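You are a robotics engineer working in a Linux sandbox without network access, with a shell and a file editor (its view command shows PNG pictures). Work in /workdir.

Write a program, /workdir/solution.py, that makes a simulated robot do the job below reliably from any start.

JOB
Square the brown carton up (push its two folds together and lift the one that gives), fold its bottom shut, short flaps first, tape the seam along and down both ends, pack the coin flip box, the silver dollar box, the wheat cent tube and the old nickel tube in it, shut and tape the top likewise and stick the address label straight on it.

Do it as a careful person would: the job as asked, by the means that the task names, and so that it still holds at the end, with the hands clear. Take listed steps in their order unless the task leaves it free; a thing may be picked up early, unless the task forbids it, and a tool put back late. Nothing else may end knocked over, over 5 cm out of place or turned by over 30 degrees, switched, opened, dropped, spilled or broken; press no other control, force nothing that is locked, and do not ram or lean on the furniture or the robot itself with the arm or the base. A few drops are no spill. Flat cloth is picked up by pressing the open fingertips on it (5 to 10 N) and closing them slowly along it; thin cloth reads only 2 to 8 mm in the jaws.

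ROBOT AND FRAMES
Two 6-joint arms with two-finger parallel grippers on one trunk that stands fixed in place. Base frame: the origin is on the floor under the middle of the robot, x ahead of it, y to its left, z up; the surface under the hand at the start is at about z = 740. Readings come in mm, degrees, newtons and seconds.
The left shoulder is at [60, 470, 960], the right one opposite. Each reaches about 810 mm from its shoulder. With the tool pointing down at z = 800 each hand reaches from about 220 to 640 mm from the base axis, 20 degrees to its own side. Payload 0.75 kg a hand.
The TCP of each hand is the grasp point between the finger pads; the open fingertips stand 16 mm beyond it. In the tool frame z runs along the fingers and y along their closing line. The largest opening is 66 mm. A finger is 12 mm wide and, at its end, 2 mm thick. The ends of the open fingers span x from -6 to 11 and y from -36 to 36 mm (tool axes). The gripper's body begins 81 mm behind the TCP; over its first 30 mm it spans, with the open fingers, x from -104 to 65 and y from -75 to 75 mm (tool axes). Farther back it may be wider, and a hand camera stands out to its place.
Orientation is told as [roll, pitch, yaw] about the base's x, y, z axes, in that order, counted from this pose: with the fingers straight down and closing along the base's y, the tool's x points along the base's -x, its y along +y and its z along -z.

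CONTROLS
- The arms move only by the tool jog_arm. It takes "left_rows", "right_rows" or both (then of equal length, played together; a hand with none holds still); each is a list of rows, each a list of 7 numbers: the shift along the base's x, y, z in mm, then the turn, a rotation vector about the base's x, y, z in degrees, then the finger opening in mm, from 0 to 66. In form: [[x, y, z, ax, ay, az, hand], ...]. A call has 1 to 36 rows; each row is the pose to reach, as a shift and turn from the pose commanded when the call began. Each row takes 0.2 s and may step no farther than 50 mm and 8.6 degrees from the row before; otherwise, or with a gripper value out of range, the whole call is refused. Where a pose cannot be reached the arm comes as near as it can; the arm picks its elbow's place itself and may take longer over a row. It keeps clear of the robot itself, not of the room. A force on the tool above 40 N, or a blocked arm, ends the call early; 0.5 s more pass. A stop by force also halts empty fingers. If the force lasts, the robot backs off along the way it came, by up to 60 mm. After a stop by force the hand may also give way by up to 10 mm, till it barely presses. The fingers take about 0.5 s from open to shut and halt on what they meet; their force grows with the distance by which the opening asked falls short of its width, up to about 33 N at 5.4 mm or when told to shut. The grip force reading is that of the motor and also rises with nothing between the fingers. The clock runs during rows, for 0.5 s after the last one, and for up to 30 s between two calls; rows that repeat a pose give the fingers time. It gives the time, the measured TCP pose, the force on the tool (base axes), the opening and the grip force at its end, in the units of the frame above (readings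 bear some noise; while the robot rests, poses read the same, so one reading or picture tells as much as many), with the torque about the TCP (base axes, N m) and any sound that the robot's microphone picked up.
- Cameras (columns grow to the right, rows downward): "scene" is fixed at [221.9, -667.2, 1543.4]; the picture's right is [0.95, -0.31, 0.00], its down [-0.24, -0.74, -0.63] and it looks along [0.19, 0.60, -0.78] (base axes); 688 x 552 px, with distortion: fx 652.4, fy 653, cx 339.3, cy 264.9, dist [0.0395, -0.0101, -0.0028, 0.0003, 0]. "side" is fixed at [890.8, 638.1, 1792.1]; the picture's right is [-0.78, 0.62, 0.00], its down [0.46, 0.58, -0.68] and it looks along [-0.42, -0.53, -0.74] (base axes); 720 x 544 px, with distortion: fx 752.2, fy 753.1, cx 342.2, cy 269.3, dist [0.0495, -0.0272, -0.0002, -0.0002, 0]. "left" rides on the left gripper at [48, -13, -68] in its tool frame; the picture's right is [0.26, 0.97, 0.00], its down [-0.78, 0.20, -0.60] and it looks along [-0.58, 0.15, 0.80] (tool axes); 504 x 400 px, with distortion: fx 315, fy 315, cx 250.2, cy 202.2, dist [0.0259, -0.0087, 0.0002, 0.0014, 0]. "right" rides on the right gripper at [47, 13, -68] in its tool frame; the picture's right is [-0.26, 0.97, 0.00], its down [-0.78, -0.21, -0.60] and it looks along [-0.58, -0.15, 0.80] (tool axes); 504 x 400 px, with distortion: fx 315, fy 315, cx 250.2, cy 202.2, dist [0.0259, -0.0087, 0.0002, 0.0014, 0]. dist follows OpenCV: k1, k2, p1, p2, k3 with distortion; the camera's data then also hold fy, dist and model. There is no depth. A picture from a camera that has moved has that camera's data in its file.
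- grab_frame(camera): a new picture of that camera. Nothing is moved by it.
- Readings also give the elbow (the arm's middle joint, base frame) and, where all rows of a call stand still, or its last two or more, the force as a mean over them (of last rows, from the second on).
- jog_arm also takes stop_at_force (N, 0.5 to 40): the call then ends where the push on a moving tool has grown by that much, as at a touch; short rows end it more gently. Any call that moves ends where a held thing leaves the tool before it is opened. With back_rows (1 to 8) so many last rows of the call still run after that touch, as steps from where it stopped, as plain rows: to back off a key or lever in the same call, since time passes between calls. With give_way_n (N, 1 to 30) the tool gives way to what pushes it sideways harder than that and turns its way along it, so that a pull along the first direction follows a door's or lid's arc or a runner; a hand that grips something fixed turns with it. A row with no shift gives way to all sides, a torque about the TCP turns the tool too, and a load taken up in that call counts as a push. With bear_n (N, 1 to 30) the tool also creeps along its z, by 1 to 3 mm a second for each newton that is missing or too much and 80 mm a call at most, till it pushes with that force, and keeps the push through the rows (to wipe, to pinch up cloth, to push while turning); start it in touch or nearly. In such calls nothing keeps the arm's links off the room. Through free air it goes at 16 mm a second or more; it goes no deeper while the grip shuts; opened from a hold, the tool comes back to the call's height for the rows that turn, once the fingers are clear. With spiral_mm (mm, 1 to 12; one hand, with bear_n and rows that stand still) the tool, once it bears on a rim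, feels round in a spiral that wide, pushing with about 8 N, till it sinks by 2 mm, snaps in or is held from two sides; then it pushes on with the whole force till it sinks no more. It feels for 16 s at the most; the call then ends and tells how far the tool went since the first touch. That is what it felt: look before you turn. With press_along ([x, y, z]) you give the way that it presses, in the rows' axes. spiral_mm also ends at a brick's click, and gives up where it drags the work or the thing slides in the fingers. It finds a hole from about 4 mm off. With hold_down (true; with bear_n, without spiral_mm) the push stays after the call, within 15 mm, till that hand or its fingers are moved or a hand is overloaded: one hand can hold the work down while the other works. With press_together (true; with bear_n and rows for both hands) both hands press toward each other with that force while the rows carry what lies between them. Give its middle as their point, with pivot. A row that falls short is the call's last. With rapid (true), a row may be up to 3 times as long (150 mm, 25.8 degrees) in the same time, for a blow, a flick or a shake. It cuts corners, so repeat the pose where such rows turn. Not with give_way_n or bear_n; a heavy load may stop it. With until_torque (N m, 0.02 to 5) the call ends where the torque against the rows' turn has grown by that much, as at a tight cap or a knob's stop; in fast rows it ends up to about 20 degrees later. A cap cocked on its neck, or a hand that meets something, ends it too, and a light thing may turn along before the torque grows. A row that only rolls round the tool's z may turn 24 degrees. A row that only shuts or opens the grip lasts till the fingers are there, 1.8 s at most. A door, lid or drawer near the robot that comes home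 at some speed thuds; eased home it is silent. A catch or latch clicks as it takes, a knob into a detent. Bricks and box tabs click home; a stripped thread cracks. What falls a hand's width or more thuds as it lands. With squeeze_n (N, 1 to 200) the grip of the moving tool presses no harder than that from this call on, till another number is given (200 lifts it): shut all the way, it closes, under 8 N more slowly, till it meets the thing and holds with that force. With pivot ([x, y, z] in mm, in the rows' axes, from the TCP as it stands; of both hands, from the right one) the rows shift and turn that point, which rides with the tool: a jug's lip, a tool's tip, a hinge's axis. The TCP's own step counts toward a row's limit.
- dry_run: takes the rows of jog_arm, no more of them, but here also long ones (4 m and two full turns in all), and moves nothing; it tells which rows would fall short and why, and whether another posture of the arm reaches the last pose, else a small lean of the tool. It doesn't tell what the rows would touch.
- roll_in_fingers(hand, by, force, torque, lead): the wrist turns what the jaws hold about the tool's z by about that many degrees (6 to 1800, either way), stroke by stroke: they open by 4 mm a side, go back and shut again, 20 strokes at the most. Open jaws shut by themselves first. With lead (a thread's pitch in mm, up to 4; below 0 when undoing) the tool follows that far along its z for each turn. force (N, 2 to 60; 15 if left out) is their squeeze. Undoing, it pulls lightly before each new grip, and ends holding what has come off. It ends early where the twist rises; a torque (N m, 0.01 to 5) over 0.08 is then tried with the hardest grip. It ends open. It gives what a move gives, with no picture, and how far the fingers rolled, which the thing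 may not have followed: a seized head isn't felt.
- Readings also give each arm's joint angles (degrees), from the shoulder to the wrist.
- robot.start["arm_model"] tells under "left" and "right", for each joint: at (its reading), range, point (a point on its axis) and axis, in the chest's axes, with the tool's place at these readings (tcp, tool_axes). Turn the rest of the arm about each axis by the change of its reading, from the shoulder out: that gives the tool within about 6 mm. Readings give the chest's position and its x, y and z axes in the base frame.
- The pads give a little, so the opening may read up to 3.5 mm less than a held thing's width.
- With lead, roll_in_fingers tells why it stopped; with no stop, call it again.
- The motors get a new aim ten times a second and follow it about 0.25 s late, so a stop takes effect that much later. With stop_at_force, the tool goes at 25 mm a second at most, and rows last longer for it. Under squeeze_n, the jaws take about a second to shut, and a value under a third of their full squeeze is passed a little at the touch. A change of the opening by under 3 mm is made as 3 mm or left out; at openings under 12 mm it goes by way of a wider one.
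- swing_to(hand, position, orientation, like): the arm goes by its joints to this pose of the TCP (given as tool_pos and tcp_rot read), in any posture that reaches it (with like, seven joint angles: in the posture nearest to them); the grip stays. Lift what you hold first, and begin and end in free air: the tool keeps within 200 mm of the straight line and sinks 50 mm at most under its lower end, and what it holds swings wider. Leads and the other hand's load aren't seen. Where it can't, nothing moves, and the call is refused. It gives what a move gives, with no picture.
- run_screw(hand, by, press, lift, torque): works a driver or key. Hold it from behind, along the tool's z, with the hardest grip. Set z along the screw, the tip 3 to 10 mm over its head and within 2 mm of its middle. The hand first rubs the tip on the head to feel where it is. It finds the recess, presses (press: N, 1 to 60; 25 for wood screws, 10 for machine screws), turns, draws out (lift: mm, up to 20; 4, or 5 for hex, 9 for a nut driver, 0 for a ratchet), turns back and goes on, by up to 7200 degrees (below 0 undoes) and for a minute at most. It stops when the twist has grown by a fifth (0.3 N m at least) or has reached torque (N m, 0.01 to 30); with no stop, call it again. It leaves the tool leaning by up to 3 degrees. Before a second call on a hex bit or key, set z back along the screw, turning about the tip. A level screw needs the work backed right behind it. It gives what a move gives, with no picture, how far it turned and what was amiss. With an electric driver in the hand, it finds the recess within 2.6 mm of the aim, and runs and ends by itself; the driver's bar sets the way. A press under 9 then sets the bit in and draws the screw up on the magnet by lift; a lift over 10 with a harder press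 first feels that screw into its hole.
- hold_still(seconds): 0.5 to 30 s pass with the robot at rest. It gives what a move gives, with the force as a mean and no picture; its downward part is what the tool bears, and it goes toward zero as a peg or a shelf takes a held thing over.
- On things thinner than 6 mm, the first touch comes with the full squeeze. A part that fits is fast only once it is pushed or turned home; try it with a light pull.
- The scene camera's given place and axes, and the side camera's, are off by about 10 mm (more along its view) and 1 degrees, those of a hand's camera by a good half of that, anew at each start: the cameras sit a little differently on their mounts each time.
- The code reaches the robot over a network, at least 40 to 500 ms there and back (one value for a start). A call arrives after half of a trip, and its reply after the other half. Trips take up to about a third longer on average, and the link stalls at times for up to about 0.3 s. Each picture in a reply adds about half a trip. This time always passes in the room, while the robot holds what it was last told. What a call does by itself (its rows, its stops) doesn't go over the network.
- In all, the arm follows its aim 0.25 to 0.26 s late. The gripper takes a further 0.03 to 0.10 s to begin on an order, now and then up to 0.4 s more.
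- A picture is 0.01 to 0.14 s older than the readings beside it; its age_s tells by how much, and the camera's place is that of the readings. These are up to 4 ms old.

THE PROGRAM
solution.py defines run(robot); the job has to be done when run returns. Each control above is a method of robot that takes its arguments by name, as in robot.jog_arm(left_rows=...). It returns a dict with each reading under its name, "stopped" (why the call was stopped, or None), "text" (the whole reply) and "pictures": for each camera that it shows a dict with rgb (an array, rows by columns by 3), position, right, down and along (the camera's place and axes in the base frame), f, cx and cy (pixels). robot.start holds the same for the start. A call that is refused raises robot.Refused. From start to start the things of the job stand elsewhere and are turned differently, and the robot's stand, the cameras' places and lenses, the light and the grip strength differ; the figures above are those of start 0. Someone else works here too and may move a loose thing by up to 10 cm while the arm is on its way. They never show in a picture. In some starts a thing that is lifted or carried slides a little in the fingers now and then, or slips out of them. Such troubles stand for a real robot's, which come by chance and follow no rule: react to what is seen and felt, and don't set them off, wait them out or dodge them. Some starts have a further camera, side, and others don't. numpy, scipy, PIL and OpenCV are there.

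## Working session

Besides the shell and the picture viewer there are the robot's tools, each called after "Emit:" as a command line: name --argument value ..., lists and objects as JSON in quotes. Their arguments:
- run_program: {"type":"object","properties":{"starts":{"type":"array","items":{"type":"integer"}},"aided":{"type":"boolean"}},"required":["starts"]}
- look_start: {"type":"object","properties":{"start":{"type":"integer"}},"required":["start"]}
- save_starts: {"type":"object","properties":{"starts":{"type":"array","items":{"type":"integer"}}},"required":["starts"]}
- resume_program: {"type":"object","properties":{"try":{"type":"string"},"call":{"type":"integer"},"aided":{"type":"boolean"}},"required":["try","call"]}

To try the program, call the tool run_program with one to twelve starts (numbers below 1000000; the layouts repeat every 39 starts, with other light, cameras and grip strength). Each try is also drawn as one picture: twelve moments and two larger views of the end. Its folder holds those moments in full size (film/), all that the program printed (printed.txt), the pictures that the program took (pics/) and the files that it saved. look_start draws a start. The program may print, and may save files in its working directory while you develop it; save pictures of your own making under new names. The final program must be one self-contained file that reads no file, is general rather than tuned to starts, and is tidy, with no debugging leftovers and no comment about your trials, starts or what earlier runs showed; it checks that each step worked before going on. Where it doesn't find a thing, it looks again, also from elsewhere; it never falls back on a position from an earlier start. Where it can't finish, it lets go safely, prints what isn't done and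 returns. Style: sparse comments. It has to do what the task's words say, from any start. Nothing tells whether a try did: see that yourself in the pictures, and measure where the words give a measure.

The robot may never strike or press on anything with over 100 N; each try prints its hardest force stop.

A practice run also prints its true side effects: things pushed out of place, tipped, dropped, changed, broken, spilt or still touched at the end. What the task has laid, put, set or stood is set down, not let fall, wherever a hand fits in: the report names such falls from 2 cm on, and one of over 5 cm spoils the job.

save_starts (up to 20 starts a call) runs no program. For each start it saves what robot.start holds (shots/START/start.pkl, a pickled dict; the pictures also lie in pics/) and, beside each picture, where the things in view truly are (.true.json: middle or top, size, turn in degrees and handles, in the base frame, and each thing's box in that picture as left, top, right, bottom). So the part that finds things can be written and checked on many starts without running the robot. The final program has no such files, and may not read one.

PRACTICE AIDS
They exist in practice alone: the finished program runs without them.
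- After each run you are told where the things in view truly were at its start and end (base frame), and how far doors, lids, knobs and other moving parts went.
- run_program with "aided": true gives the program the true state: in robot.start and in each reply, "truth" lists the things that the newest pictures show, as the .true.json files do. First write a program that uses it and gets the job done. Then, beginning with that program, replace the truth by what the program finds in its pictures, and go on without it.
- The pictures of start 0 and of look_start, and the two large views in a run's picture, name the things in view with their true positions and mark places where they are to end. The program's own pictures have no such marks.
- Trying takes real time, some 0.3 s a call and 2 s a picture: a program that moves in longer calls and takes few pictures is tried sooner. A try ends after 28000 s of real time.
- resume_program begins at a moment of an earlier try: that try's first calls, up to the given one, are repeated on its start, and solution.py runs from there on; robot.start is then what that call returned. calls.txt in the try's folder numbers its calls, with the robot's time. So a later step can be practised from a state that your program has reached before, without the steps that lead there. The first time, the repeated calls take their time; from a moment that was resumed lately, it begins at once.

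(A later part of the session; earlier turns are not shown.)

```bash
cd /workdir; for n in 132 136 137; do echo "=== $n"; tail -40 runs/106_start$n/out.txt | cut -c1-260; done
```

```text
=== 132
#48 wheat cent tube [340.  243.  155.5 746.6  85.   28.   28. ] m29 err [-1.   1.  -0.5 -1.4] 
#48 coin flip box [359.  392.8  66.6 747.8  70.   54.   40. ] m40 err [-2.   1.8  0.6 -0.2] 
#48 silver dollar box [444.  355.5  66.4 746.5  54.   54.   26. ] m39 err [-1.   2.5  0.4 -1.5] 
SAVED 0 call 48 t 89.1 == 0 survey done, real 445
#56 carton [ 401.5 -120.2  -80.7] m18 err [ 0.8 -0.1  0.3] 
  buckle [  0.  18. -42.] 4 real 3.4   opened [ 14.9 -86.  123.6] [-0.3  1.3  0.9]
#70 sleeve [385.  -36.  -80.2  78.9] true m20 ([385.0, -40.0, 742.0], -81.0, 0) 79.1 100.9 79.1
#77 TEXT right hand out of reach, approached as far as the arm can: row 14 (row 14: the arm can't take that pose from this posture; short by 5.0 mm and 2.0 degrees)
  TROUBLE go_on the arm fell short of its way
#89 sleeve [385.  -36.  -80.2  78.9] true m27 ([379.0, -98.0, 864.0], -87.0, 90) 79.9 100.1 79.9
SAVED 1 call 89 t 214.2 == 1 square_up done, real 123
#103 box [ 431.6 -144.7  141.9  118.    -1.5   -2.2   -3.4   -2.6] m23 true l0(-2,3,0) r-0(1,2,0) n0(-1,3,0) f-1(1,1,0)
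#124 box [ 412.8 -113.8  142.2   91.2    0.2   64.8   -4.5   -1.6] m20 true l0(-1,2,0) r66(3,3,0) n-1(-1,4,0) f-1(3,-0,0)
  TROUBLE shut_short_flaps the left arm cannot reach that far
#134 box [ 412.  -113.7  142.2   91.6    0.9   64.1   -4.    -1.9] m20 true l0(-0,1,0) r66(3,2,0) n-1(0,4,0) f-1(3,-0,0)
  TROUBLE shut_short_flaps the left arm cannot reach that far
#144 box [ 410.7 -113.7  142.1   92.1    1.4   63.8   -3.7   -2.4] m20 true l0(1,1,0) r66(4,1,0) n-1(2,3,0) f-1(3,-1,0)
  TROUBLE shut_short_flaps the left arm cannot reach that far
#154 box [ 411.2 -113.7  142.5   92.2    0.8   64.2   -3.8   -2.4] m20 true l0(0,0,0) r66(4,2,0) n-1(1,4,0) f-1(3,-1,0)
  TROUBLE shut_short_flaps the left arm cannot reach that far
^^^^^^^^^^^^^^^^
  File "/workdir/dev/sol.py", line 1835, in attempt
    return step(*arguments)
  File "/workdir/dev/sol.py", line 2039, in shut_short_flaps
    self.shift_box()
    ~~~~~~~~~~~~~~^^
  File "/workdir/dev/sol.py", line 1988, in shift_box
    self.carry_box(sliding_ways)
    ~~~~~~~~~~~~~~^^^^^^^^^^^^^^
  File "/workdir/dev/sol.py", line 1980, in carry_box
    self.approach(arm, run[0])
    ~~~~~~~~~~~~~^^^^^^^^^^^^^
  File "/workdir/dev/sol.py", line 1801, in approach
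    self.travel(arm, way)
    ~~~~~~~~~~~^^^^^^^^^^
  File "/workdir/dev/sol.py", line 347, in travel
    raise Failed(f'the {arm.name} arm cannot reach that far')
sol.Failed: the left arm cannot reach that far

doubts [] times {'swing_to': [3.0, 2.0, 3.0, 0.0], 'jog_arm': [94.0, 235.0, 376.0, 250.0], 'grab_frame': [57.0, 45.0, 0.0, 0.0]}
=== 136
  grip r 53.0 26.1N   check box [ 430.9 -153.7  124.9   88.7   -0.1   -3.8    2.1   -2.9] 22.381578
  shows silver dollar box [np.int64(257)]
#404 box [ 428.9 -154.   124.2   87.2    0.7   -3.8    0.6   -6.2] m24 true l-0(-0,-0,0) r0(4,-0,0) n1(1,2,0) f-1(1,-2,0)
SAVED 4 call 404 t 895.0 == 4 pack done, real 339
#415 box [ 429.3 -154.1  124.1   87.5   -0.2   61.1   -0.3   -5.3] m25 true l-0(-0,0,0) r62(3,1,0) n-0(1,2,0) f-1(1,-1,0)
#426 box [ 428.9 -155.4  124.8   87.4   60.2   60.1   -0.7   -5.5] m29 true l62(-1,1,0) r62(3,0,0) n-0(1,2,0) f-1(1,-1,0)
#436 box [ 431.  -159.3  125.3   87.2   59.3   81.1   -0.6   -5.1] m29 true l62(-1,1,0) r83(3,1,0) n-0(1,2,0) f-1(1,-2,0)
#446 box [ 430.6 -158.3  125.1   87.5   81.9   81.7    0.3   -5.3] m28 true l83(-0,1,0) r82(3,1,0) n-0(2,3,0) f-1(1,-1,0)
#470 box [ 433.8 -160.3  127.2   91.2   92.6   85.1   88.3   88.8] m26 true l90(-4,0,0) r90(1,1,0) n90(1,2,0) f90(-3,-2,0)
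#475 gun [ 365.3 -580.9   18.5] m41 err [ 2.3  2.1 -0.5] 
  grip r 21.8 10.1N   grip r 21.8 25.1N   gun in hand [-11.9  42.4] 44.257355
   true gun tilt (88, 0)
  heard 1 0 [ 2.9  0.2 -2.8]   heard 3 0 [ 0.9  0.4 -0.7]   heard 7 0 [ 3.2  1.4 -0.8]   heard 11 0 [ 1.4 -1.1 -1.1]   heard 11 1 [ 0.6 -0.9  1.1] #502 gun [ 365.4 -581.    18.5] m43 err [ 1.4  2.  -0.5] 
#509 box [ 443.  -162.7  124.5   91.7   90.    90.    90.    90. ] m36 true l90(-2,2,0) r90(3,1,0) n90(3,3,0) f90(-2,-0,0)
  tape [20. 20. 27. 25.]
  tape [88. 85. 86. 87. 87. 85. 87. 86. 83. 88. 86. 87. 86. 88. 87. 85. 87. 85. 84. 86. 87.]
  tape [4. 4. 2. 1.]
#516 box [ 440.5 -161.3  124.8   89.9   86.2   89.8   75.8   66.2] m20 true l90(1,0,0) r90(5,0,0) n90(3,2,0) f90(3,-2,0)
  TROUBLE shut_long_flaps the flap is not between the fingers
#535 box [ 440.2 -160.9  124.7   88.3   91.    87.     8.4   66.1] m22 true l90(1,1,0) r90(6,-0,0) n90(2,2,0) f90(5,-2,0)
  TROUBLE shut_long_flaps the flap is not between the fingers
#554 box [ 440.5 -161.1  124.9   87.7   90.3   87.     8.6   66. ] m22 true l90(1,0,0) r90(5,1,0) n90(0,2,0) f90(6,-1,0)
  TROUBLE shut_long_flaps the flap is not between the fingers
#574 box [ 440.4 -161.   124.8   87.5   91.3   87.8    8.7   66.2] m22 true l90(1,0,0) r90(5,0,0) n90(0,2,0) f90(6,-2,0)
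  TROUBLE shut_long_flaps the flap is not between the fingers
save(str(i)); say(f'== {i} {step.__name__} done, real {time.time()-t0:.0f}')
                    ~~~~^^
  File "/workdir/dev/sol.py", line 2182, in close
    self.attempt(self.hold_seam if held else self.shut_long_flaps, tries=4, then=self.look_again)
    ~~~~~~~~~~~~^^^^^^^^^^^^^^^^^^^^^^^^^^^^^^^^^^^^^^^^^^^^^^^^^^^^^^^^^^^^^^^^^^^^^^^^^^^^^^^^^
  File "/workdir/dev/sol.py", line 1835, in attempt
    return step(*arguments)
  File "/workdir/dev/sol.py", line 2054, in shut_long_flaps
    self.pinch(left, pinch)
    ~~~~~~~~~~^^^^^^^^^^^^^
  File "/workdir/dev/sol.py", line 1878, in pinch
    raise Failed('the flap is not between the fingers')
sol.Failed: the flap is not between the fingers

doubts [] times {'swing_to': [7.0, 4.0, 5.0, 0.0], 'jog_arm': [396.0, 1435.0, 1292.0, 916.0], 'grab_frame': [177.0, 131.0, 0.0, 0.0]}
=== 137
  grip r 53.1 27.9N   check box [ 427.9 -139.4  132.4   89.1    1.4   -3.2   -2.    -2.1] 25.354523
  shows silver dollar box [np.int64(262)]
#395 box [ 425.1 -141.9  131.1   87.3    1.4   -5.7    0.    -4.8] m22 true l0(-4,2,0) r0(-0,0,0) n1(-2,3,0) f-1(-2,-1,0)
SAVED 4 call 395 t 980.8 == 4 pack done, real 386
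#406 box [ 423.9 -142.7  130.6   87.7    0.7   60.2   -0.7   -3.7] m23 true l0(-4,2,0) r63(-1,1,0) n1(-2,3,0) f-1(-3,-1,0)
#417 box [ 423.5 -143.3  130.7   87.    62.2   59.6   -0.1   -3.5] m26 true l64(-4,2,0) r63(-1,1,0) n1(-3,3,0) f-1(-2,-0,0)
#427 box [ 424.5 -144.7  131.1   86.7   62.3   80.3   -0.3   -3.8] m28 true l64(-3,1,0) r83(-0,1,0) n1(-3,3,0) f-1(-1,-1,0)
#437 box [ 422.2 -142.1  130.5   87.1   81.2   79.5   -0.3   -3.4] m27 true l83(-4,3,0) r83(-0,1,0) n1(-3,4,0) f-1(-2,-0,0)
#454 Fl31 #461 box [ 425.1 -142.   131.8   88.5   89.5   83.7   87.3   87.3] m25 true l93(-5,1,0) r94(-1,1,0) n90(-4,2,0) f90(-2,-1,0)
#466 gun [ 384.2 -471.7   20.7] m42 err [ 6.2 -0.7  0.7] 
  grip r 22.0 11.2N   grip r 21.8 28.3N   gun in hand [-10.8  47.3] 37.523365
   true gun tilt (93, 0)
  heard 1 0 [ 1.2  1.2 -2.6]   heard 3 0 [ 2.  -0.7  0.3]   heard 6 0 [ 4.1  1.1 -0.9] #480 Fl31 #481 Fl30   heard 10 0 [ 1.  -0.3 -1.3]   heard 10 1 [ 1.7 -1.5  1.1] #493 gun [ 369.5 -474.7   20. ] m42 err [ 4.5 -0.7 -0. ] 
#500 box [ 434.1 -146.   130.4   89.8   90.    90.    90.    90. ] m38 true l90(-3,2,0) r90(0,3,0) n90(-2,5,0) f90(-2,1,0)
  tape [25. 21. 19. 25.]
  tape [89. 86. 88. 87. 88. 88. 88. 87. 86. 87. 88. 86. 89. 87. 89. 85. 87. 84. 85. 88. 87.]
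  tape [3. 3. 1. 1.]
#507 box [ 432.3 -145.9  129.7   88.4   80.8   84.9   94.    66.4] m20 true l90(-2,2,0) r90(1,1,0) n90(-2,3,0) f90(-0,-1,0)
  TROUBLE shut_long_flaps the flap is not between the fingers
#525 box [ 432.9 -146.4  129.8   88.5   81.7   85.7   94.4   66.6] m21 true l90(-3,2,0) r90(1,1,0) n90(-3,4,0) f90(-1,-0,0)
  TROUBLE shut_long_flaps the flap is not between the fingers
#544 box [ 432.  -145.5  130.    88.9   82.2   84.8   94.2   66.7] m20 true l90(-2,2,0) r90(2,1,0) n90(-1,3,0) f90(0,-1,0)
  TROUBLE shut_long_flaps the flap is not between the fingers
#562 box [ 432.7 -145.9  129.7   88.8   84.9   84.8   93.5   66.6] m20 true l90(-2,3,0) r90(1,1,0) n90(-2,4,0) f90(-1,-0,0)
  TROUBLE shut_long_flaps the flap is not between the fingers
save(str(i)); say(f'== {i} {step.__name__} done, real {time.time()-t0:.0f}')
                    ~~~~^^
  File "/workdir/dev/sol.py", line 2182, in close
    self.attempt(self.hold_seam if held else self.shut_long_flaps, tries=4, then=self.look_again)
    ~~~~~~~~~~~~^^^^^^^^^^^^^^^^^^^^^^^^^^^^^^^^^^^^^^^^^^^^^^^^^^^^^^^^^^^^^^^^^^^^^^^^^^^^^^^^^
  File "/workdir/dev/sol.py", line 1835, in attempt
    return step(*arguments)
  File "/workdir/dev/sol.py", line 2054, in shut_long_flaps
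    self.pinch(left, pinch)
    ~~~~~~~~~~^^^^^^^^^^^^^
  File "/workdir/dev/sol.py", line 1878, in pinch
    raise Failed('the flap is not between the fingers')
sol.Failed: the flap is not between the fingers

doubts [] times {'swing_to': [10.0, 8.0, 11.0, 0.0], 'jog_arm': [379.0, 1377.0, 1418.0, 856.0], 'grab_frame': [179.0, 192.0, 0.0, 0.0]}
```

```bash
cd /workdir; cat src/g_job.py
```

```text
# ---------------------------------------------------------------- the job

class Job(Finder):
    def __init__(self, robot):
        super().__init__(robot)
        self.place = self.gun_home = None
        self.taken = {}  # for each arm: what it holds, the way to put that back, and its weight
        self.twist = 0  # of the label in the fingers
        self.doubts = []

    def approach(self, arm, way):
        """Goes through free air to a pose, and has its opening on arrival."""
        self.travel(arm, way)
        self.move(arm, way._replace(push=NONE))

    def lift(self, *arms, by=80):
        self.move_both({arm: [shifted(arm.way, by * Z, push=NONE)] for arm in arms})

    def back_off(self, *arms):
        """Takes the hands off whatever they touch, and brings the commands back in step with the arms."""
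        for arm in arms or self.arms:
            if arm.idle:
                continue
            with suppress(Failed):
                if not len(arm.held):
                    self.grip(arm, max(arm.width, min(OPEN, arm.opening + 14)), squeeze_n=200)
            for away in (60 * Z - 30 * arm.way.R[:, 2], 50 * Z, -40 * arm.way.R[:, 2]):
                with suppress(Failed):
                    self.move(arm, shifted(arm.way, away, push=NONE))
                    break
            with suppress(Failed):
                self.swing(arm, arm.goal)
            arm.idle = not len(arm.held)
        for arm in arms or self.arms:
            with suppress(Failed):
                if arm.idle and not len(arm.held):
                    self.park(arm)
                    self.grip(arm, OPEN)
                    arm.idle = True

    def attempt(self, step, *arguments, tries=3, arms=(), then=None):
        """Tries a step until it comes off; after a failure the arms back off, and then something else may be done."""
        for count in range(1, tries + 1):
            try:
                if count > 1 and then:
                    then()
                return step(*arguments)
            except Failed as trouble:
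                say('  TROUBLE', step.__name__, trouble)
                if count == tries:
                    raise
                self.back_off(*arms)

    def hold(self, arm, name, way, balls, weight):
        arm.held, arm.grasped = balls, arm.opening
        self.taken[arm] = name, way, weight
        self.things.pop(name, None)

    def set_down(self, arm, pose=None, way=None):
        """Sets what a hand holds down with a pose, or where it was taken from."""
        name, back, weight = self.taken[arm]
        if name == 'gun':
            return self.lay_gun()
        way = way or back
        self.travel(arm, shifted(way, 90 * Z))
        self.move(arm, shifted(way, 22 * Z, width=0, push=weight), rest=0)
        self.move(arm, shifted(way, Z, width=0), step=8, rest=2)
        arm.held = NOTHING
        if name in self.places:
            self.put(name, self.places[name] if pose is None else pose)
        self.grip(arm, way.width)
        self.lift(arm, by=95)

    def let_go(self):
        self.back_off()
        for arm in self.arms:
            with suppress(Failed):
                if len(arm.held):
                    self.set_down(arm)
                self.park(arm)

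    def pinch(self, arm, ways, least=1.2, most=6):
        self.approach(arm, ways[0])
        if ways[1:-1]:
            self.move(arm, *ways[1:-1])
        self.settle(arm)
        self.move(arm, ways[-1], step=15)
        if not least < self.grip(arm, 0) < most:
            self.move(arm, *ways[::-1])
            raise Failed('the flap is not between the fingers')

    # ------------------------------------------------------------ squaring

    def slide_sheet(self):
        """Draws the flat carton under the right fingertips to where both hands reach its folds."""
        for _ in range(4):
            pose = self.places['carton']
            shift = level(self.squaring_place(pose, self.place)[0] - pose)
            if not shift.any():
                return
            point = level(pose, TABLE + 12) + 50 * heading(pose[2])
            ways = dragging_ways(point, shift, azimuth_of(point - self.right.shoulder), 8)
            self.approach(self.right, ways[0])
            if self.sleeve[3]:
                self.move(self.right, *ways[1:], step=12)
                self.sleeve[:2] += shift[:2]
                self.see_carton()
                continue
            if self.still_there('carton', self.right):
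                self.move(self.right, *ways[1:], step=12)
                self.locate('carton')
            self.note_flat()

    def beside_folds(self, lean, up, press=0):
        pose = self.places['carton']
        return {arm: [touch(level(pose, TABLE + up) + out * heading(pose[2]), R, 0, -press * Z, leading_tip(R))]
                for arm, out, R in ((self.left, -195, leaning(*lean)), (self.right, 199, leaning(pose[2] + 180, 20)))}

    def buckle(self, lean, up):
        """Pushes the folds together, the right fingertip so far up; tells where the crease is that the right fold rose about."""
        left, right, pose = self.left, self.right, self.places['carton']
        a = heading(pose[2])
        self.move_both(self.beside_folds(lean, 4), step=8)
        self.move_both(self.beside_folds(lean, 3, 6), rest=2)
        z0 = right.tip[2]
        fold = level(pose, right.tip[2] + up) + 185 * a
        self.move(right, *[touch(fold + out * a + over * Z, right.way.R, 0, -push * a)
                           for out, over, push in ((12, 2, 0), (4, 0, 0), (-12, 0, 2))], step=5)
        say('  buckle', np.round(vec(*lean) - (pose[2], 0, 0)), up, 'real %.1f' % (right.tip[2] - z0), end=' ')
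        crease = right.tip - 150 * a - 5 * Z
        runs = opening_ways(left.way.p + left.way.R @ leading_tip(left.way.R), crease, pose[2], lean)
        self.move_both({arm: run[:6] for arm, run in zip(self.arms, runs)}, step=10)
        say('  opened', right.tip - crease, left.tip - (left.way.p + left.way.R @ leading_tip(left.way.R)))
        if norm(right.pose[0] - right.way.p) < 20:
            return crease
        self.move_both({left: [runs[0][0]._replace(push=-8 * Z)], right: [shifted(runs[1][0], 3 * Z, push=-2 * a)]}, step=12)

    def open_sheet(self):
        """Pushes the two folds together until the right one rises, and lifts that one on."""
        if self.sleeve[3] < 25:
            self.slide_sheet()
        lean = self.squaring(self.places['carton'])[0]
        for arm, ways in self.beside_folds(lean, 90).items():
            self.approach(arm, ways[0])
        if not self.sleeve[3] and not self.still_there('carton', *self.arms):
            raise Failed('the flat carton has been moved')
        self.move_both(self.beside_folds(lean, 20))
        for up in (4, 3, 5):
            crease = self.buckle(lean, up)
            if crease is not None:
                break
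        else:
            raise Failed('neither fold gives')
        azimuth = self.places['carton'][2]
        runs = opening_ways(self.left.tip, crease, azimuth, lean)
        self.move_both({arm: run[6:14] for arm, run in zip(self.arms, runs)}, step=12, rest=5)
        self.move_both({arm: run[14:] for arm, run in zip(self.arms, runs)}, step=12)
        self.sleeve = np.r_[(crease - 110 * heading(azimuth))[:2], azimuth, 90]
        self.see_carton()

    def stand_up(self):
        right, box = self.right, upright_flaps(self.place, UPSIDE_DOWN)
        self.park(self.left)
        reach, carry = standing_ways(self.sleeve, box, self.standing_up(self.sleeve, self.place)[0])
        self.pinch(right, reach)
        self.move(right, *carry[:-1], step=15, turn=4)
        self.move(right, carry[-1], step=8)
        self.grip(right, 40)
        self.lift(right)
        self.see_box(box.sheared(180 - self.sleeve[3]))

    def square_up(self):
        def go_on():
            if not self.box and self.sleeve[3] < 70:
                self.open_sheet()
                if self.sleeve[3] < 70:
                    raise Failed('the carton does not stay square')
            if not self.box:
                self.stand_up()

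        self.place = self.work_place()[0]
        self.note_flat()
        self.attempt(go_on, tries=7, then=lambda: self.see_carton(stands=self.sleeve[3] >= 70))

    # ------------------------------------------------------------ closing

    def carry_box(self, ways, *arguments):
        """Clasps the carton where it stands, and ends those ways at the work place."""
        goal = upright_flaps(self.place, self.box.height)
        runs = {arm: here[:5] + there[5:] for arm, here, there in zip(self.arms, ways(self.box, *arguments), ways(goal, *arguments))}
        for arm, run in runs.items():
            self.approach(arm, run[0])
        self.move_both({arm: run[1:2] for arm, run in runs.items()})
        self.move_both({arm: run[2:] for arm, run in runs.items()}, step=9)
        self.move_both({arm: [arm.way._replace(width=OPEN)] for arm in self.arms}, rest=2)

    def shift_box(self):
        """Slides the carton back to the work place, if it stands too far from it."""
        if self.out_of_place():
            self.carry_box(sliding_ways)
            self.see_box(Box(np.r_[self.place, self.box.pose[3:]], self.box.height))

    def drag_box(self):
        """Draws the taped carton back to the work place under the right fingertips, if it stands far from it."""
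        for _ in range(3):
            shift = level(self.place - self.box.pose[:3])
            if norm(shift) < 30:
                return
            point = self.box.at(0, 0, 2) - 25 * unit(shift)
            ways = dragging_ways(point, shift, azimuth_of(point - self.right.shoulder), 14)
            self.approach(self.right, ways[0])
            self.move(self.right, *ways[1:], step=12)
            self.see_box(Box(self.box.pose + np.r_[shift, [0] * 5], self.box.height), taped=True)

    def bent(self, flap, angle):
        """The carton as it should be with one flap at a new angle."""
        pose = self.box.pose.copy()
        pose[4 + ('left', 'right', 'near', 'far').index(flap)] = angle
        return Box(pose, self.box.height)

    def fold_short_flap(self, name):
        """A skewed carton would jam the flap, so the left hand first holds it while the right one sets it square."""
        left, right, box = self.left, self.right, self.box
        hold = [shifted(way, 10 * Z) for way in near_flap_ways(box)[0]] if name == 'right' and abs(box.shear - 90) > 7 else None
        if hold:
            self.pinch(left, hold)
        self.pinch(right, short_fold_ways(box, getattr(box, name))[0])
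        if hold:
            self.box = box = box.sheared(90)
            self.move(right, short_fold_ways(box, box.right)[0][1]._replace(width=0), step=6, turn=3)
            self.move(left, hold[1], hold[1], *hold[::-1])
        self.move(right, *short_fold_ways(box, getattr(box, name))[1], step=12)
        self.see_box(self.bent(name, 70))

    def crease_short_flap(self, name):
        straddle, squeeze, release = crease_ways(self.box, getattr(self.box, name))
        self.approach(self.right, straddle[0])
        self.move(self.right, *straddle[1:], step=15)
        with suppress(Failed):
            self.move(self.right, *squeeze, rest=20, squeeze_n=12)
        self.move(self.right, *release, step=15, squeeze_n=200)
        self.see_box(self.bent(name, 90))

    def out_of_place(self):
        off = self.box.pose[:3] - self.place
        planned = min(self.closing_eases(upright_flaps(self.place, self.box.height)))
        return norm(off * (1, 1, 2)) > 10 and min(self.closing_eases(self.box)) < min(0.3, planned - 0.1)

    def shut_short_flaps(self):
        for _ in range(7):
            self.shift_box()
            name = 'right' if self.box.right.angle < max(42, self.box.left.angle) else 'left'
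            angle = getattr(self.box, name).angle
            if angle > 74:
                return
            (self.fold_short_flap if angle < 42 else self.crease_short_flap)(name)
        if min(self.box.pose[4:6]) < 45:
            raise Failed('the short flaps do not stay down')

    def shut_long_flaps(self):
        """Ends with the left hand holding both long flaps down."""
        self.shift_box()
        left, right, box = self.left, self.right, self.box
        pinch, bend, meet, release, press = near_flap_ways(box)
        self.park(right)
        self.pinch(left, pinch)
        self.move(left, *bend, rest=2)
        self.approach(right, meet[0])
        self.move(right, *meet[1:], rest=2)
        self.move(left, *release)
        self.move(right, *press, rest=2)
        pinch, bend = far_flap_ways(box)
        self.pinch(left, pinch)
        self.move(left, *bend, rest=2)
        self.lift(right, by=100)
        self.grip(right, OPEN)
        self.see_box(shut(box), [right])
        if min(self.box.pose[6:]) < 72:
            raise Failed('a long flap stands open')

    def hold_seam(self):
        self.shift_box()
        hold = far_flap_ways(self.box)[1][-1]
        self.approach(self.left, shifted(hold, 70 * Z))
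        self.move(self.left, shifted(hold, 10 * Z, push=NONE), hold, step=15, rest=2)

    def look_again(self):
        self.see_box(self.box)

    # ------------------------------------------------------------ taping

    def take_gun(self):
        right = self.right
        self.approach(right, shifted(self.gun_ways(self.places['gun'])[0], 130 * Z))
        if not self.still_there('gun', right):
            self.gun_home = self.places['gun']
            raise Failed('the tape gun has been moved')
        if self.gun_home is None:
            self.gun_home = self.places['gun']
        way, lifting = self.gun_ways(self.places['gun'])
        self.move(right, shifted(way, 50 * Z), way, rest=2)
        self.settle(right)
        if abs(self.grip(right, 0, squeeze_n=11) - 22.5) > 4:
            self.move(right, way, shifted(way, 130 * Z), squeeze_n=200)
            raise Failed('the tape gun is not between the fingers')
        self.hold(right, 'gun', way, gun_balls(DIPPED), GUN_WEIGHT)
        self.move(right, *lifting[:-1], step=12, rest=2)
        self.grip(right, 0, squeeze_n=200)
        self.move(right, lifting[-1]._replace(push=GUN_WEIGHT), step=15, rest=0)
        self.travel(right, GUN_READY)

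    def lay_gun(self):
        right, (way, lifting) = self.right, self.gun_ways(self.gun_home)
        self.travel(right, GUN_READY)
        self.travel(right, lifting[-1])
        self.move(right, *lifting[-2::-1], step=15, rest=2)
        right.held = NOTHING
        self.put('gun', self.gun_home)
        self.move(right, way, way, way, shifted(way, 130 * Z), rest=2)

    def put_gun_back(self):
        """Lays the gun where it belongs, from the hand or from wherever it has fallen."""
        right, home = self.right, self.gun_home
        if 'gun' not in self.things and not len(right.held):
            self.places['gun'] = np.r_[right.pose[0][:2], home[2]]
            self.locate('gun')
        for _ in range(3):
            if len(right.held):
                self.lay_gun()
                self.still_there('gun', right)
            off = self.places['gun'] - home
            if norm(off[:2]) < 25 and abs(wrap(off[2])) < 18:
                return
            self.take_gun()
        self.lay_gun()

    def run_tape(self, grip, first_strip):
        """Tells whether the strip was heard to run unbroken from end to end."""
        def roll(ways, feeling=NONE):
            """Later ways are shifted by as much as the roller, at the end of these, is off along the way that it feels."""
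            self.move(right, *[shifted(way, shift) for way in ways], step=6, turn=3, rest=3)
            (p, R), roller = right.pose, (ROLLER - grip.p) @ grip.R
            say('  heard', self.heard.count('rip'), self.heard.count('snap'), (p + R @ roller - right.way.p - right.way.R @ roller) @ about(2, box.azimuth), end=' ')
            shift[:] += np.clip((p + R @ roller - right.way.p - right.way.R @ roller) @ feeling, -10, 10) * feeling

        left, right, box, shift = self.left, self.right, self.box, np.zeros(3)
        start, press, climb, first, second, cut, away = self.taping(box, grip)
        self.move(right, *start, rest=2)
        self.heard = ''
        roll(press, box.along)
        roll(climb, Z)
        roll(first)
        if first_strip and self.heard.count('rip') < 3:
            raise Failed('the tape does not take')
        self.move(left, *self.side_hold(box, left.way), step=12, rest=2)
        shift[:2] = 0
        roll(second)
        unbroken = 'snap' not in self.heard
        roll(cut)
        self.move(right, *away, step=18)
        return unbroken

    def present_gun(self):
        """Fetches the gun to the right end of the seam, and tells how it sits in the hand."""
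        if 'gun' not in self.things:
            self.put_gun_back()
        self.take_gun()
        self.approach(self.right, tape_ways(self.box, DIPPED)[0][0])
        found = self.see_gun()
        if found.match < 22 or not (-25 < found.pose[0] < 12 and abs(found.pose[1] - GUN_DIP) < 12):
            raise Failed('the tape gun sits askew in the fingers')
        return gun_grip(found.pose)

    def tape(self, first_strip):
        """Lays a strip over the seam that the left hand holds, and tells whether it ran unbroken."""
        left, right = self.arms
        grip = self.attempt(self.present_gun, tries=6, arms=[right])
        try:
            unbroken = self.run_tape(grip, first_strip)
        except Failed as trouble:
            say('  TROUBLE', trouble)
            unbroken = False
            self.back_off(right)
        self.move(left, left.way._replace(push=NONE), shifted(left.way, 60 * Z + 20 * self.box.along, width=OPEN, push=NONE))
        left.idle = True
        self.attempt(self.put_gun_back, arms=[right])
        return unbroken

    def close(self):
        """Shuts the flaps and tapes them, over again where the tape has gaps."""
        self.attempt(self.shut_short_flaps, tries=4, then=self.look_again)
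        held = False
        for _ in range(5):
            self.attempt(self.hold_seam if held else self.shut_long_flaps, tries=4, then=self.look_again)
            unbroken = self.tape(not held)
            shares = self.tape_shares() if held or self.heard.count('rip') >= 3 else (0, 0, 0)
            if (unbroken or held) and min(shares) > 0.7 and shares[1] > 0.9:
                return
            self.see_box(shut(self.box))
            held = min(self.box.pose[6:]) > 72
        if not held:
            raise Failed('the tape does not hold the flaps')
        self.doubts.append('the tape may have gaps')

    def flip(self):
        if self.quarters == 2:
            return
        if self.quarters == 0:
            self.drag_box()
        self.carry_box(flip_ways, self.quarters)
        self.see_roll()
        if self.quarters != 2:
            raise Failed('the carton has not turned over')

    def turn_over(self):
        self.attempt(self.flip, tries=5, then=self.see_roll)

    # ------------------------------------------------------------ packing

    def take_good(self, arm, name):
        choice = self.grasp(arm, name, self.places[name])[0]
        self.approach(arm, hovering(good_grasp(self.places[name], *choice)))
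        if not self.still_there(name, arm):
            raise Failed(f'the {name} has been moved')
        pose = self.places[name]
        period = 90 if abs(pose[4] - pose[5]) < 3 else 180
        way = good_grasp(pose, choice[0] + wrap(pose[2] - choice[0], period), choice[1])
        self.move(arm, shifted(way, 60 * Z), way, step=15, rest=2)
        self.settle(arm)
        if abs(self.grip(arm, 0) - pose[5] + 1) > 3.5:
            self.move(arm, way, shifted(way, 60 * Z), hovering(way), rest=2)
            self.still_there(name, arm)
            raise Failed(f'the {name} is not between the fingers')
        middle = level(pose, pose[3] + pose[6] / 2)
        self.hold(arm, name, way, np.array([np.r_[(middle + s * heading(pose[2]) - way.p) @ way.R, pose[5] * 0.6]
                                            for s in (pose[4] - pose[5]) * vec(-.5, 0, .5)]), Z)
        self.move(arm, shifted(way, 90 * Z, width=0, push=Z))

    def hand_over(self, name):
        """The left hand sets a good down where the right one reaches it."""
        left = self.left
        if not len(left.held):
            self.take_good(left, name)
        tilt = np.arccos(min(1, -self.taken[left][1].R[2, 2])) / DEG
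        pose = self.handover_place(name, tilt)[0]
        self.set_down(left, pose, good_grasp(pose, *self.grasp(left, name, pose, [tilt])[0]))
        left.idle = True

    def over_carton(self, way):
        return shifted(way, (TABLE + 225 - way.p[2]) * Z)

    def lower_in(self, name, along, base):
        right, size = self.right, self.places[name][4:]
        way = packing_way(self.box, size, along, base)
        self.travel(right, self.over_carton(way), rest=1)
        self.check_box()
        self.move(right, self.over_carton(way), shifted(way, 30 * Z))
        self.move(right, way, step=10, rest=2)
        right.held = NOTHING
        self.grip(right, min(OPEN, size[1] + 9))
        self.move(right, self.over_carton(way)._replace(width=None, push=NONE), rest=2)

    def strayed(self, name):
        """Whether a good that has left the hand lies outside the carton."""
        if self.seen_inside(name):
            return False
        self.fallen.add(name)
        try:
            self.locate(name)
        except Failed:
            self.doubts.append(f'the {name} is not to be seen in the carton')
            return False
        if self.gaps(level(self.places[name], TABLE + 20)[None], [n for n in self.things if n != 'carton']) > 0:
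            return True
        del self.things[name]
        return False

    def pack_good(self, name, along, base):
        left, right = self.arms
        if name not in self.things and not len(left.held) and not len(right.held) and not self.strayed(name):
            return
        try:
            if not len(right.held):
                eases = [self.grasp(arm, name, self.places[name])[1] for arm in self.arms]
                if len(left.held) or eases[1] < np.clip(eases[0], 0.05, 0.5):
                    right.idle = True
                    self.hand_over(name)
                self.take_good(right, name)
            self.lower_in(name, along, base)
        except Slipped:
            self.places[name][:2] = (left if right.idle else right).pose[0][:2]
            raise
        if not self.seen_inside(name):
            raise Failed(f'the {name} is not seen in the carton')

    def make_ready(self):
        self.look_again()
        if self.out_of_place():
            for arm in self.arms:
                if len(arm.held):
                    self.set_down(arm)
            self.shift_box()

    def pack(self):
        self.attempt(self.shift_box, then=self.look_again)
        tubes, flip_box, dollar_box = list(GOODS)[:2], 'coin flip box', 'silver dollar box'
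        for name, along in zip(tubes + [flip_box], (-48, 48, 0)):
            self.attempt(self.pack_good, name, along, 0, tries=7, then=self.make_ready)
        self.attempt(self.pack_good, dollar_box, 0, self.places[flip_box][6], tries=7, then=self.make_ready)
        self.grip(self.right, OPEN)
        self.see_box(self.box)

    # ------------------------------------------------------------ labelling

    def take_label(self):
        left, self.twist = self.left, self.peeling()
        self.approach(left, peeling_ways(self.places['feeder'], self.twist)[0][0])
        if not self.still_there('feeder', left):
            raise Failed('the label feeder has been moved')
        _, reach, pinch, peel = peeling_ways(self.places['feeder'], self.twist)
        self.move(left, *reach, step=12, rest=2)
        self.move(left, *pinch, rest=3)
        self.move(left, *peel, step=6, rest=3)
        if self.label_on_feeder():
            raise Failed('the label has stayed on the feeder')
        self.hold(left, 'label', reach[-1], np.array([(0, -30, 55, 40)]), NONE)

    def dab(self, alongs, across):
        self.approach(self.right, shifted(dab_ways(self.box, alongs[0], across)[0], 50 * Z))
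        for along in alongs:
            ways = dab_ways(self.box, along, across)
            self.move(self.right, *ways, step=15, rest=2)
            self.move(self.right, ways[0], rest=0)
        self.lift(self.right)

    def lay_label(self):
        """The left hand lays the label down, and lets go of it once the right one holds its far end."""
        if not len(self.left.held):
            return
        self.drag_box()
        left, right, box = self.left, self.right, self.box
        ways = labelling_ways(box, self.labelling(box, self.twist)[0], self.twist)
        self.park(right)
        self.travel(left, ways[0], rest=3)
        self.check_box(right, taped=True)
        self.move(left, *ways[1:5], step=5, rest=2)
        left.held = NOTHING
        dab = dab_ways(box, -38, LABEL_ACROSS)
        self.approach(right, shifted(dab[0], 80 * Z))
        self.move(right, *dab, step=12, rest=2)
        self.move(left, ways[5], rest=2)
        self.move(left, *ways[6:], step=6)
        self.move(right, dab[0])

    def label(self):
        self.park(self.right)
        self.attempt(self.take_label, tries=4, arms=[self.left])
        self.attempt(self.lay_label, then=lambda: self.see_box(self.box, [self.right], taped=True))
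        place = vec(0, LABEL_ACROSS, 0)
        for alongs in ((-15, 8, 28, 48), (-48, -24, 0, 24, 48)):
            self.park(self.left)
            self.attempt(self.dab, place[0] + vec(*alongs), place[1])
            self.move_both({arm: [arm.way._replace(width=OPEN)] for arm in self.arms})
            seen = self.see_label()
            if seen is not None and norm(seen[:2] - place[:2]) < 12:
                break
            place = place if seen is None else seen
        if seen is None or abs(seen[2]) > 8:
            raise Failed('the label does not lie flat and straight on the carton')

    def steps(self):
        return [('finding the things', self.survey), ('squaring the carton up', self.square_up),
                ('shutting and taping the bottom', self.close), ('turning the carton over', self.turn_over),
                ('packing the goods', self.pack), ('shutting and taping the top', self.close),
                ('sticking the label on', self.label), ('clearing the hands', self.park)]


def run(robot):
    job = Job(robot)
    steps = job.steps()
    for i, (_, step) in enumerate(steps):
        try:
            step()
        except Failed as trouble:
            job.let_go()
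            print(f'Stopped, as {trouble}. Not done:', ', '.join(words for words, _ in steps[i:]))
            break
    for doubt in job.doubts:
        print(f'Not confirmed: {doubt}')
```

```bash
cd /workdir; grep -n -B1 -A3 "heard" runs/106_start*/out.txt | cut -c1-250 | grep -v "^--" | sed 's/runs\/106_//; s/\/out.txt//'; grep -h "tape \[" runs/106_start{74,123,133}/out.txt
```

```text
start100-27-   true gun tilt (94, 0)
start100:28:  heard 1 0 [ 2.1 -0.3 -1.7]   heard 3 0 [-0.8  0.5 -3.5]   heard 7 0 [ 3.2  1.7 -1.6]   heard 11 0 [-1.  -2.7 -0.4]   heard 11 1 [ 1.9 -1.6  1.9] #211 gun [ 376.4 -486.3   21.7] m38 err [6.4 2.7 1.7] 
start100-29-#217 gun [ 373.3 -486.9   21.2] m45 err  
start100-30-#223 box [ 420.8 -137.8  129.6   93.4   90.    90.    90.    90. ] m27 true l90(-1,-0,0) r90(2,0,0) n90(1,1,0) f90(-1,-2,0)
start100-31-  tape [16. 14. 16. 18.]
start123-56-   true gun tilt (88, 0)
start123:57:  heard 1 0 [-0.   1.2 -2.1]   heard 3 0 [ 1.  -0.7 -1.4]   heard 7 0 [ 2.6  0.  -1.2]   heard 12 0 [ 4.1 -1.8 -0.8]   heard 13 1 [ 0.3 -2.4  1.8] #349 gun [ 403.3 -444.   -11.4] m40 err [2.3 6.  0.6] 
start123-58-#355 gun [ 405.  -444.1  -11.1] m48 err  
start123-59-#361 box [ 446.  -172.8  126.6   92.9   90.    90.    90.    90. ] m34 true l90(5,1,0) r90(9,5,0) n90(6,4,0) f90(8,1,0)
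start123-60-  tape [15. 16. 15. 16.]
start123-91-   true gun tilt (91, 0)
start123:92:  heard 1 0 [-1.3  0.4 -2.7]   heard 3 0 [-0.   0.2 -0.5]   heard 7 0 [ 2.4  1.5 -1.1]   heard 13 0 [ 3.2  0.3 -0.8]   heard 15 2 [-0.5 -0.8  1.7] #610 gun [ 406.9 -443.6  -11.8] m42 err [2.9 6.4 1.2] 
start123-93-#616 gun [ 407.4 -444.1  -11.3] m47 err [3.4 5.9 1.7] 
start123-94-#622 box [ 438.  -158.7  125.2   90.1   90.    90.    90.    90. ] m36 true l90(5,0,0) r90(8,5,0) n90(6,5,0) f90(7,1,0)
start123-95-  tape [27. 26. 27. 29.]
start128-24-   true gun tilt (88, 0)
start128:25:  heard 1 0 [ 2.6 -0.3 -3. ]   heard 3 1 [ 0.2 -0.3 -3. ]   heard 7 1 [ 3.7  2.6 -2.3]   heard 11 1 [-2.7 -0.7 -0.5]   heard 11 2 [-0.1 -0.8 -0.1] #197 gun [ 348.9 -469.4  -13.7] m35 err [-8.1 -2.4 -0.7] 
start128-26-#203 box [ 422.6 -151.7  126.8   94.3   90.    90.    90.    90. ] m30 true l90(-5,-5,0) r90(-2,-6,0) n90(-0,-3,0) f90(-6,-7,0)
start128-27-  tape [ 4.  3. 19. 18.]
start128-28-  tape [100.  87.  86.  87.  89.  88.  87.  85.  85.  87.  86.  87.  86.  86.  86.  88.  87.  87.  87.  86.  86.]
start133-27-   true gun tilt (89, 0)
start133:28:  heard 1 0 [ 0.3  0.9 -1.5]   heard 3 0 [-3.2  0.1 -2.3]   heard 7 0 [ 1.7  2.1 -2.1]   heard 12 0 [ 4.2 -0.7 -1.8]   heard 13 1 [ 0.8 -0.9  0.9] #212 gun [ 433.6 -606.3   13.5] m39 err [3.6 1.7 1.5] 
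start133-29-#219 box [ 412.4 -187.6  124.4   93.    90.    90.    90.    90. ] m33 true l90(-3,-1,0) r90(1,0,0) n90(-0,1,0) f90(-2,-2,0)
start133-30-  tape [44. 41. 40. 39.]
start133-31-  tape [80. 87. 85. 87. 88. 86. 85. 87. 85. 86. 86. 87. 86. 85. 86. 87. 86. 86. 87. 87. 85.]
start133-61-   true gun tilt (89, 0)
start133:62:  heard 1 0 [-0.4  0.9 -1.7]   heard 3 0 [ 0.3  1.2 -1.7]   heard 7 0 [ 1.8  1.2 -1.1] #453 Fl30   heard 12 0 [ 3.4  0.4 -2.2]   heard 14 2 [ 0.9  0.7 -0.4] #466 gun [ 435.  -608.9   13.8] m39 err [4.  2.1 0.8] 
start133-63-#473 box [ 421.8 -191.2  124.3   89.2   90.    90.    90.    90. ] m35 true l90(-3,0,0) r90(1,-1,0) n90(-2,2,0) f90(-1,-3,0)
start133-64-  tape [37. 35. 39. 34.]
start133-65-  tape [85. 88. 86. 85. 86. 87. 86. 87. 88. 85. 86. 87. 84. 83. 86. 86. 83. 81. 82. 82. 82.]
start136-25-   true gun tilt (94, 0)
start136:26:  heard 1 0 [ 3.2  0.1 -2. ]   heard 2 0 [ 0.4  0.4 -4. ]   heard 6 0 [ 2.4  1.8 -2.5]   heard 11 0 [-0.6 -1.1 -1.9]   heard 11 1 [ 0.1 -1.3  1.4] #198 gun [ 364.7 -580.9   18.2] m43 err [1.7 2.1 0.2] 
start136-27-#205 box [ 429.4 -160.4  124.7   93.4   90.    90.    90.    90. ] m32 true l91(-2,2,0) r90(2,3,0) n90(2,4,0) f90(-1,0,0)
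start136-28-  tape [14.  8. 13.  9.]
start136-29-  tape [83. 86. 85. 85. 91. 89. 88. 86. 88. 87. 87. 87. 84. 85. 87. 87. 86. 86. 87. 87. 89.]
start136-34-   true gun tilt (94, 0)
start136:35:  heard 1 0 [ 3.1  0.3 -1.7]   heard 2 0 [ 0.9  0.9 -2.7]   heard 6 0 [ 2.   1.3 -1.7]   heard 10 0 [-0.4 -1.4 -0.7]   heard 10 1 [0.9 0.6 0.9] #249 gun [ 365.1 -581.3   18.7] m42 err [ 2.1  1.7 -0.3] 
start136-36-#256 box [ 428.5 -160.1  125.1   94.2   90.    90.    90.    90. ] m32 true l91(-1,1,0) r90(3,3,0) n90(3,3,0) f90(-0,-0,0)
start136-37-  tape [12. 11. 10. 13.]
start136-38-  tape [80. 83. 85. 88. 87. 87. 86. 87. 87. 85. 85. 87. 87. 88. 87. 89. 86. 87. 87. 88. 87.]
start136-68-   true gun tilt (88, 0)
start136:69:  heard 1 0 [ 2.9  0.2 -2.8]   heard 3 0 [ 0.9  0.4 -0.7]   heard 7 0 [ 3.2  1.4 -0.8]   heard 11 0 [ 1.4 -1.1 -1.1]   heard 11 1 [ 0.6 -0.9  1.1] #502 gun [ 365.4 -581.    18.5] m43 err [ 1.4  2.  -0.5] 
start136-70-#509 box [ 443.  -162.7  124.5   91.7   90.    90.    90.    90. ] m36 true l90(-2,2,0) r90(3,1,0) n90(3,3,0) f90(-2,-0,0)
start136-71-  tape [20. 20. 27. 25.]
start136-72-  tape [88. 85. 86. 87. 87. 85. 87. 86. 83. 88. 86. 87. 86. 88. 87. 85. 87. 85. 84. 86. 87.]
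start137-32-   true gun tilt (93, 0)
start137:33:  heard 1 0 [ 1.  -0.5 -1.7]   heard 3 0 [ 2.6 -1.6 -0.8]   heard 6 0 [ 3.3  0.  -0.7]   heard 11 0 [ 0.5 -1.7 -0. ]   heard 11 1 [ 1.7 -1.5  1.7] #230 gun [ 383.2 -471.4   20. ] m41 err [ 5.2 -0.4 -0. ] 
start137-34-#236 gun [ 385.3 -470.7   20.6] m42 err  
start137-35-#243 box [ 427.5 -141.4  128.9   92.6   90.    90.    90.    90. ] m36 true l90(-4,2,0) r90(1,3,0) n90(-2,4,0) f90(-2,1,0)
start137-36-  tape [14. 15. 10. 11.]
start137-67-   true gun tilt (93, 0)
start137:68:  heard 1 0 [ 1.2  1.2 -2.6]   heard 3 0 [ 2.  -0.7  0.3]   heard 6 0 [ 4.1  1.1 -0.9] #480 Fl31 #481 Fl30   heard 10 0 [ 1.  -0.3 -1.3]   heard 10 1 [ 1.7 -1.5  1.1] #493 gun [ 369.5 -474.7   20. ] m42 err [ 4.5 -0.7 -0.
start137-69-#500 box [ 434.1 -146.   130.4   89.8   90.    90.    90.    90. ] m38 true l90(-3,2,0) r90(0,3,0) n90(-2,5,0) f90(-2,1,0)
start137-70-  tape [25. 21. 19. 25.]
start137-71-  tape [89. 86. 88. 87. 88. 88. 88. 87. 86. 87. 88. 86. 89. 87. 89. 85. 87. 84. 85. 88. 87.]
start74-27-   true gun tilt (88, 0)
start74:28:  heard 1 0 [ 0.5  1.1 -2.3]   heard 2 0 [-0.4  0.5 -1.4]   heard 6 0 [ 5.2  0.9 -0.2]   heard 11 0 [ 5.8 -1.7 -2.5]   heard 12 1 [ 0.6 -1.1  1.9] #211 gun [ 394.3 -491.8   21.7] m34 err [7.3 4.2 1.7] 
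start74-29-#218 box [ 421.  -137.2  125.3   93.1   90.    90.    90.    90. ] m30 true l90(-2,-1,0) r92(2,3,0) n90(1,3,0) f90(-1,-0,0)
start74-30-  tape [10. 10. 11. 10.]
start74-31-  tape [86. 87. 82. 88. 85. 84. 85. 85. 84. 85. 85. 87. 88. 85. 84. 85. 84. 88. 85. 90. 85.]
start74-61-   true gun tilt (89, 0)
start74:62:  heard 1 0 [-3.2  0.4 -2.6]   heard 3 0 [ 3.3 -2.3  2.5]   heard 7 0 [4.4 1.  0.6] #453 Fl29   heard 12 0 [ 7.2 -0.4 -1.7]   heard 14 2 [-0.6 -2.5  1.4] #466 gun [ 402.  -487.5   21.4] m44 err [6.  3.5 1.4] 
start74-63-#472 gun [ 401.8 -488.    21.7] m47 err [5.8 3.  1.7] 
start74-64-#478 box [ 435.5 -144.7  131.    89.5   90.    90.    90.    90. ] m37 true l90(2,1,0) r90(6,3,0) n90(3,4,0) f90(5,0,0)
start74-65-  tape [20. 19. 17. 22.]
start77-27-   true gun tilt (88, 0)
start77:28:  heard 1 0 [ 1.7  1.1 -2.8]   heard 2 1 [ 0.6 -0.1 -2.1]   heard 6 1 [ 5.2  1.8 -1.6]   heard 10 1 [-1.6 -1.9 -1.3]   heard 10 2 [ 1.  -0.4  1.1] #215 gun [ 393.2 -412.3   25.3] m36 err [0.2 0.7 0.3] 
start77-29-#222 box [ 406.3 -132.2  125.6   92.5   90.    90.    90.    90. ] m29 true l90(-2,2,0) r90(1,1,0) n90(1,4,0) f90(-2,-0,0)
start77-30-  tape [ 2.  9. 17. 23.]
start77-31-  tape [78. 86. 85. 87. 87. 86. 87. 85. 86. 85. 83. 84. 85. 85. 84. 87. 85. 87. 85. 84. 86.]
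  tape [10. 10. 11. 10.]
  tape [86. 87. 82. 88. 85. 84. 85. 85. 84. 85. 85. 87. 88. 85. 84. 85. 84. 88. 85. 90. 85.]
  tape [97. 96. 95. 90.]
  tape [20. 19. 17. 22.]
  tape [89. 87. 85. 89. 86. 90. 89. 83. 90. 85. 86. 83. 84. 85. 85. 85. 82. 83. 82. 84. 88.]
  tape [56. 56. 52. 49.]
  tape [15. 16. 15. 16.]
  tape [82. 83. 83. 86. 86. 85. 88. 86. 86. 85. 83. 86. 86. 84. 85. 86. 85. 87. 87. 85. 84.]
  tape [82. 79. 84. 81.]
  tape [27. 26. 27. 29.]
  tape [86. 84. 85. 84. 84. 86. 85. 84. 85. 86. 85. 85. 85. 83. 85. 83. 83. 81. 83. 81. 85.]
  tape [56. 55. 52. 52.]
  tape [44. 41. 40. 39.]
  tape [80. 87. 85. 87. 88. 86. 85. 87. 85. 86. 86. 87. 86. 85. 86. 87. 86. 86. 87. 87. 85.]
  tape [74. 76. 74. 71.]
  tape [37. 35. 39. 34.]
  tape [85. 88. 86. 85. 86. 87. 86. 87. 88. 85. 86. 87. 84. 83. 86. 86. 83. 81. 82. 82. 82.]
  tape [51. 51. 47. 46.]
```

```bash
cd /workdir; diff /tmp/src_bak7/d_ways.py src/d_ways.py; diff /tmp/src_bak7/g_job.py src/g_job.py | sed -n '/run_tape/,$p' | head -120
```

```text
229c229
<     """Runs of the gun: to the right end, up it and along the seam, on and down the left end, the cut, away."""
---
>     """Runs of the gun: to the right end, on it, up on the seam, along it, on and down the left end, the cut, away."""
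239,242c239,243
<         ((-128, -35, -55), (-128, -35, -55, 6), (-128, -35, -55, 6), (-128, -15, -55, 6), (-128, 0, -55, 4, -2),
<          (-128, 12, -55, 2, -2), (-124, 24, -58), (-108, 24, -65), (-108, 14, -65), (-108, 14, -65, 0, 6),
<          (-60, 14, -68, 1, 6), (20, 14, -70, 1, 6)),
<         ((60, 14, -85, 1, 6), (100, 14, -105, 1, 6), (108, 14, -110, 1, 5), (118, 16, -115, 0, 2), (132, 12, -128),
---
>         ((-126, -35, -55), (-123, -35, -55, 6)),
>         ((-123, -35, -55, 6), (-123, -35, -55, 6), (-123, -15, -55, 6), (-123, 0, -55, 4, -2), (-123, 12, -55, 2, -2),
>          (-119, 24, -58), (-101, 24, -65), (-101, 12, -65), (-101, 11, -65, 0, 6)),
>         ((-101, 11, -65, 0, 6), (-60, 11, -68, 1, 6), (20, 11, -70, 1, 6)),
>         ((60, 11, -85, 1, 6), (100, 11, -105, 1, 6), (108, 12, -110, 1, 5), (118, 16, -115, 0, 2), (132, 12, -128),
248,254c249,250
< def flip_ways(box, quarters=0):
<     """Left and right ways: gripped off its middle by both end walls, the carton swings over as it is lifted."""
<     _, x, z = about(0, -90 * quarters) @ vec(0, -35, 9) + (86, 76)[quarters % 2] * Z
<     path = [(x, 220, 0, 40), (x, z, 0, 30), (x, z, 0, 0), (x, z), (x, z), (x / 2 - 52, 135), (-90, 160), (-95, 170)]
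<     path += [(137 * sin(a) - 85, 137 * cos(a) - 3, min(13, 17 - a / 7)) for a in range(-5, 56, 5)]
<     path += [(34, 74, 8), (34, 74, 0, 0), (34, 74, 0, 30), (34, 200, 0, 50)]
< 
---
> def clasping_ways(box, path):
>     """Left and right ways with the fingertips at the end walls: across, above the table, force and gap for each."""
258a255,257
>     x, z = path[0][:2]
>     a, b = path[-1][:2]
>     path = [(x, z + 125, 0, 40), (x, z, 0, 30), (x, z, 0, 0), path[0], *path, (a, b, 0, 0), (a, b, 0, 30), (a, b + 125, 0, 50)]
259a259,269
> 
> 
> def sliding_ways(box):
>     return clasping_ways(box, [(0, box.height - TABLE - 35, 9)] * 3)
> 
> 
> def flip_ways(box, quarters=0):
>     """Clasped off its middle, the carton swings over as it is lifted, and is rolled on about the edge that it lands on."""
>     _, x, z = about(0, -90 * quarters) @ vec(0, -35, 9) + (86, 76)[quarters % 2] * Z
>     landing = [(137 * sin(a) - 85, 137 * cos(a) - 3, min(13, 17 - a / 7)) for a in range(-5, 56, 5)]
>     return clasping_ways(box, [(x, z), (-10, 140), (-10, 190), (-90, 190), *landing, (34, 74, 8)])
```

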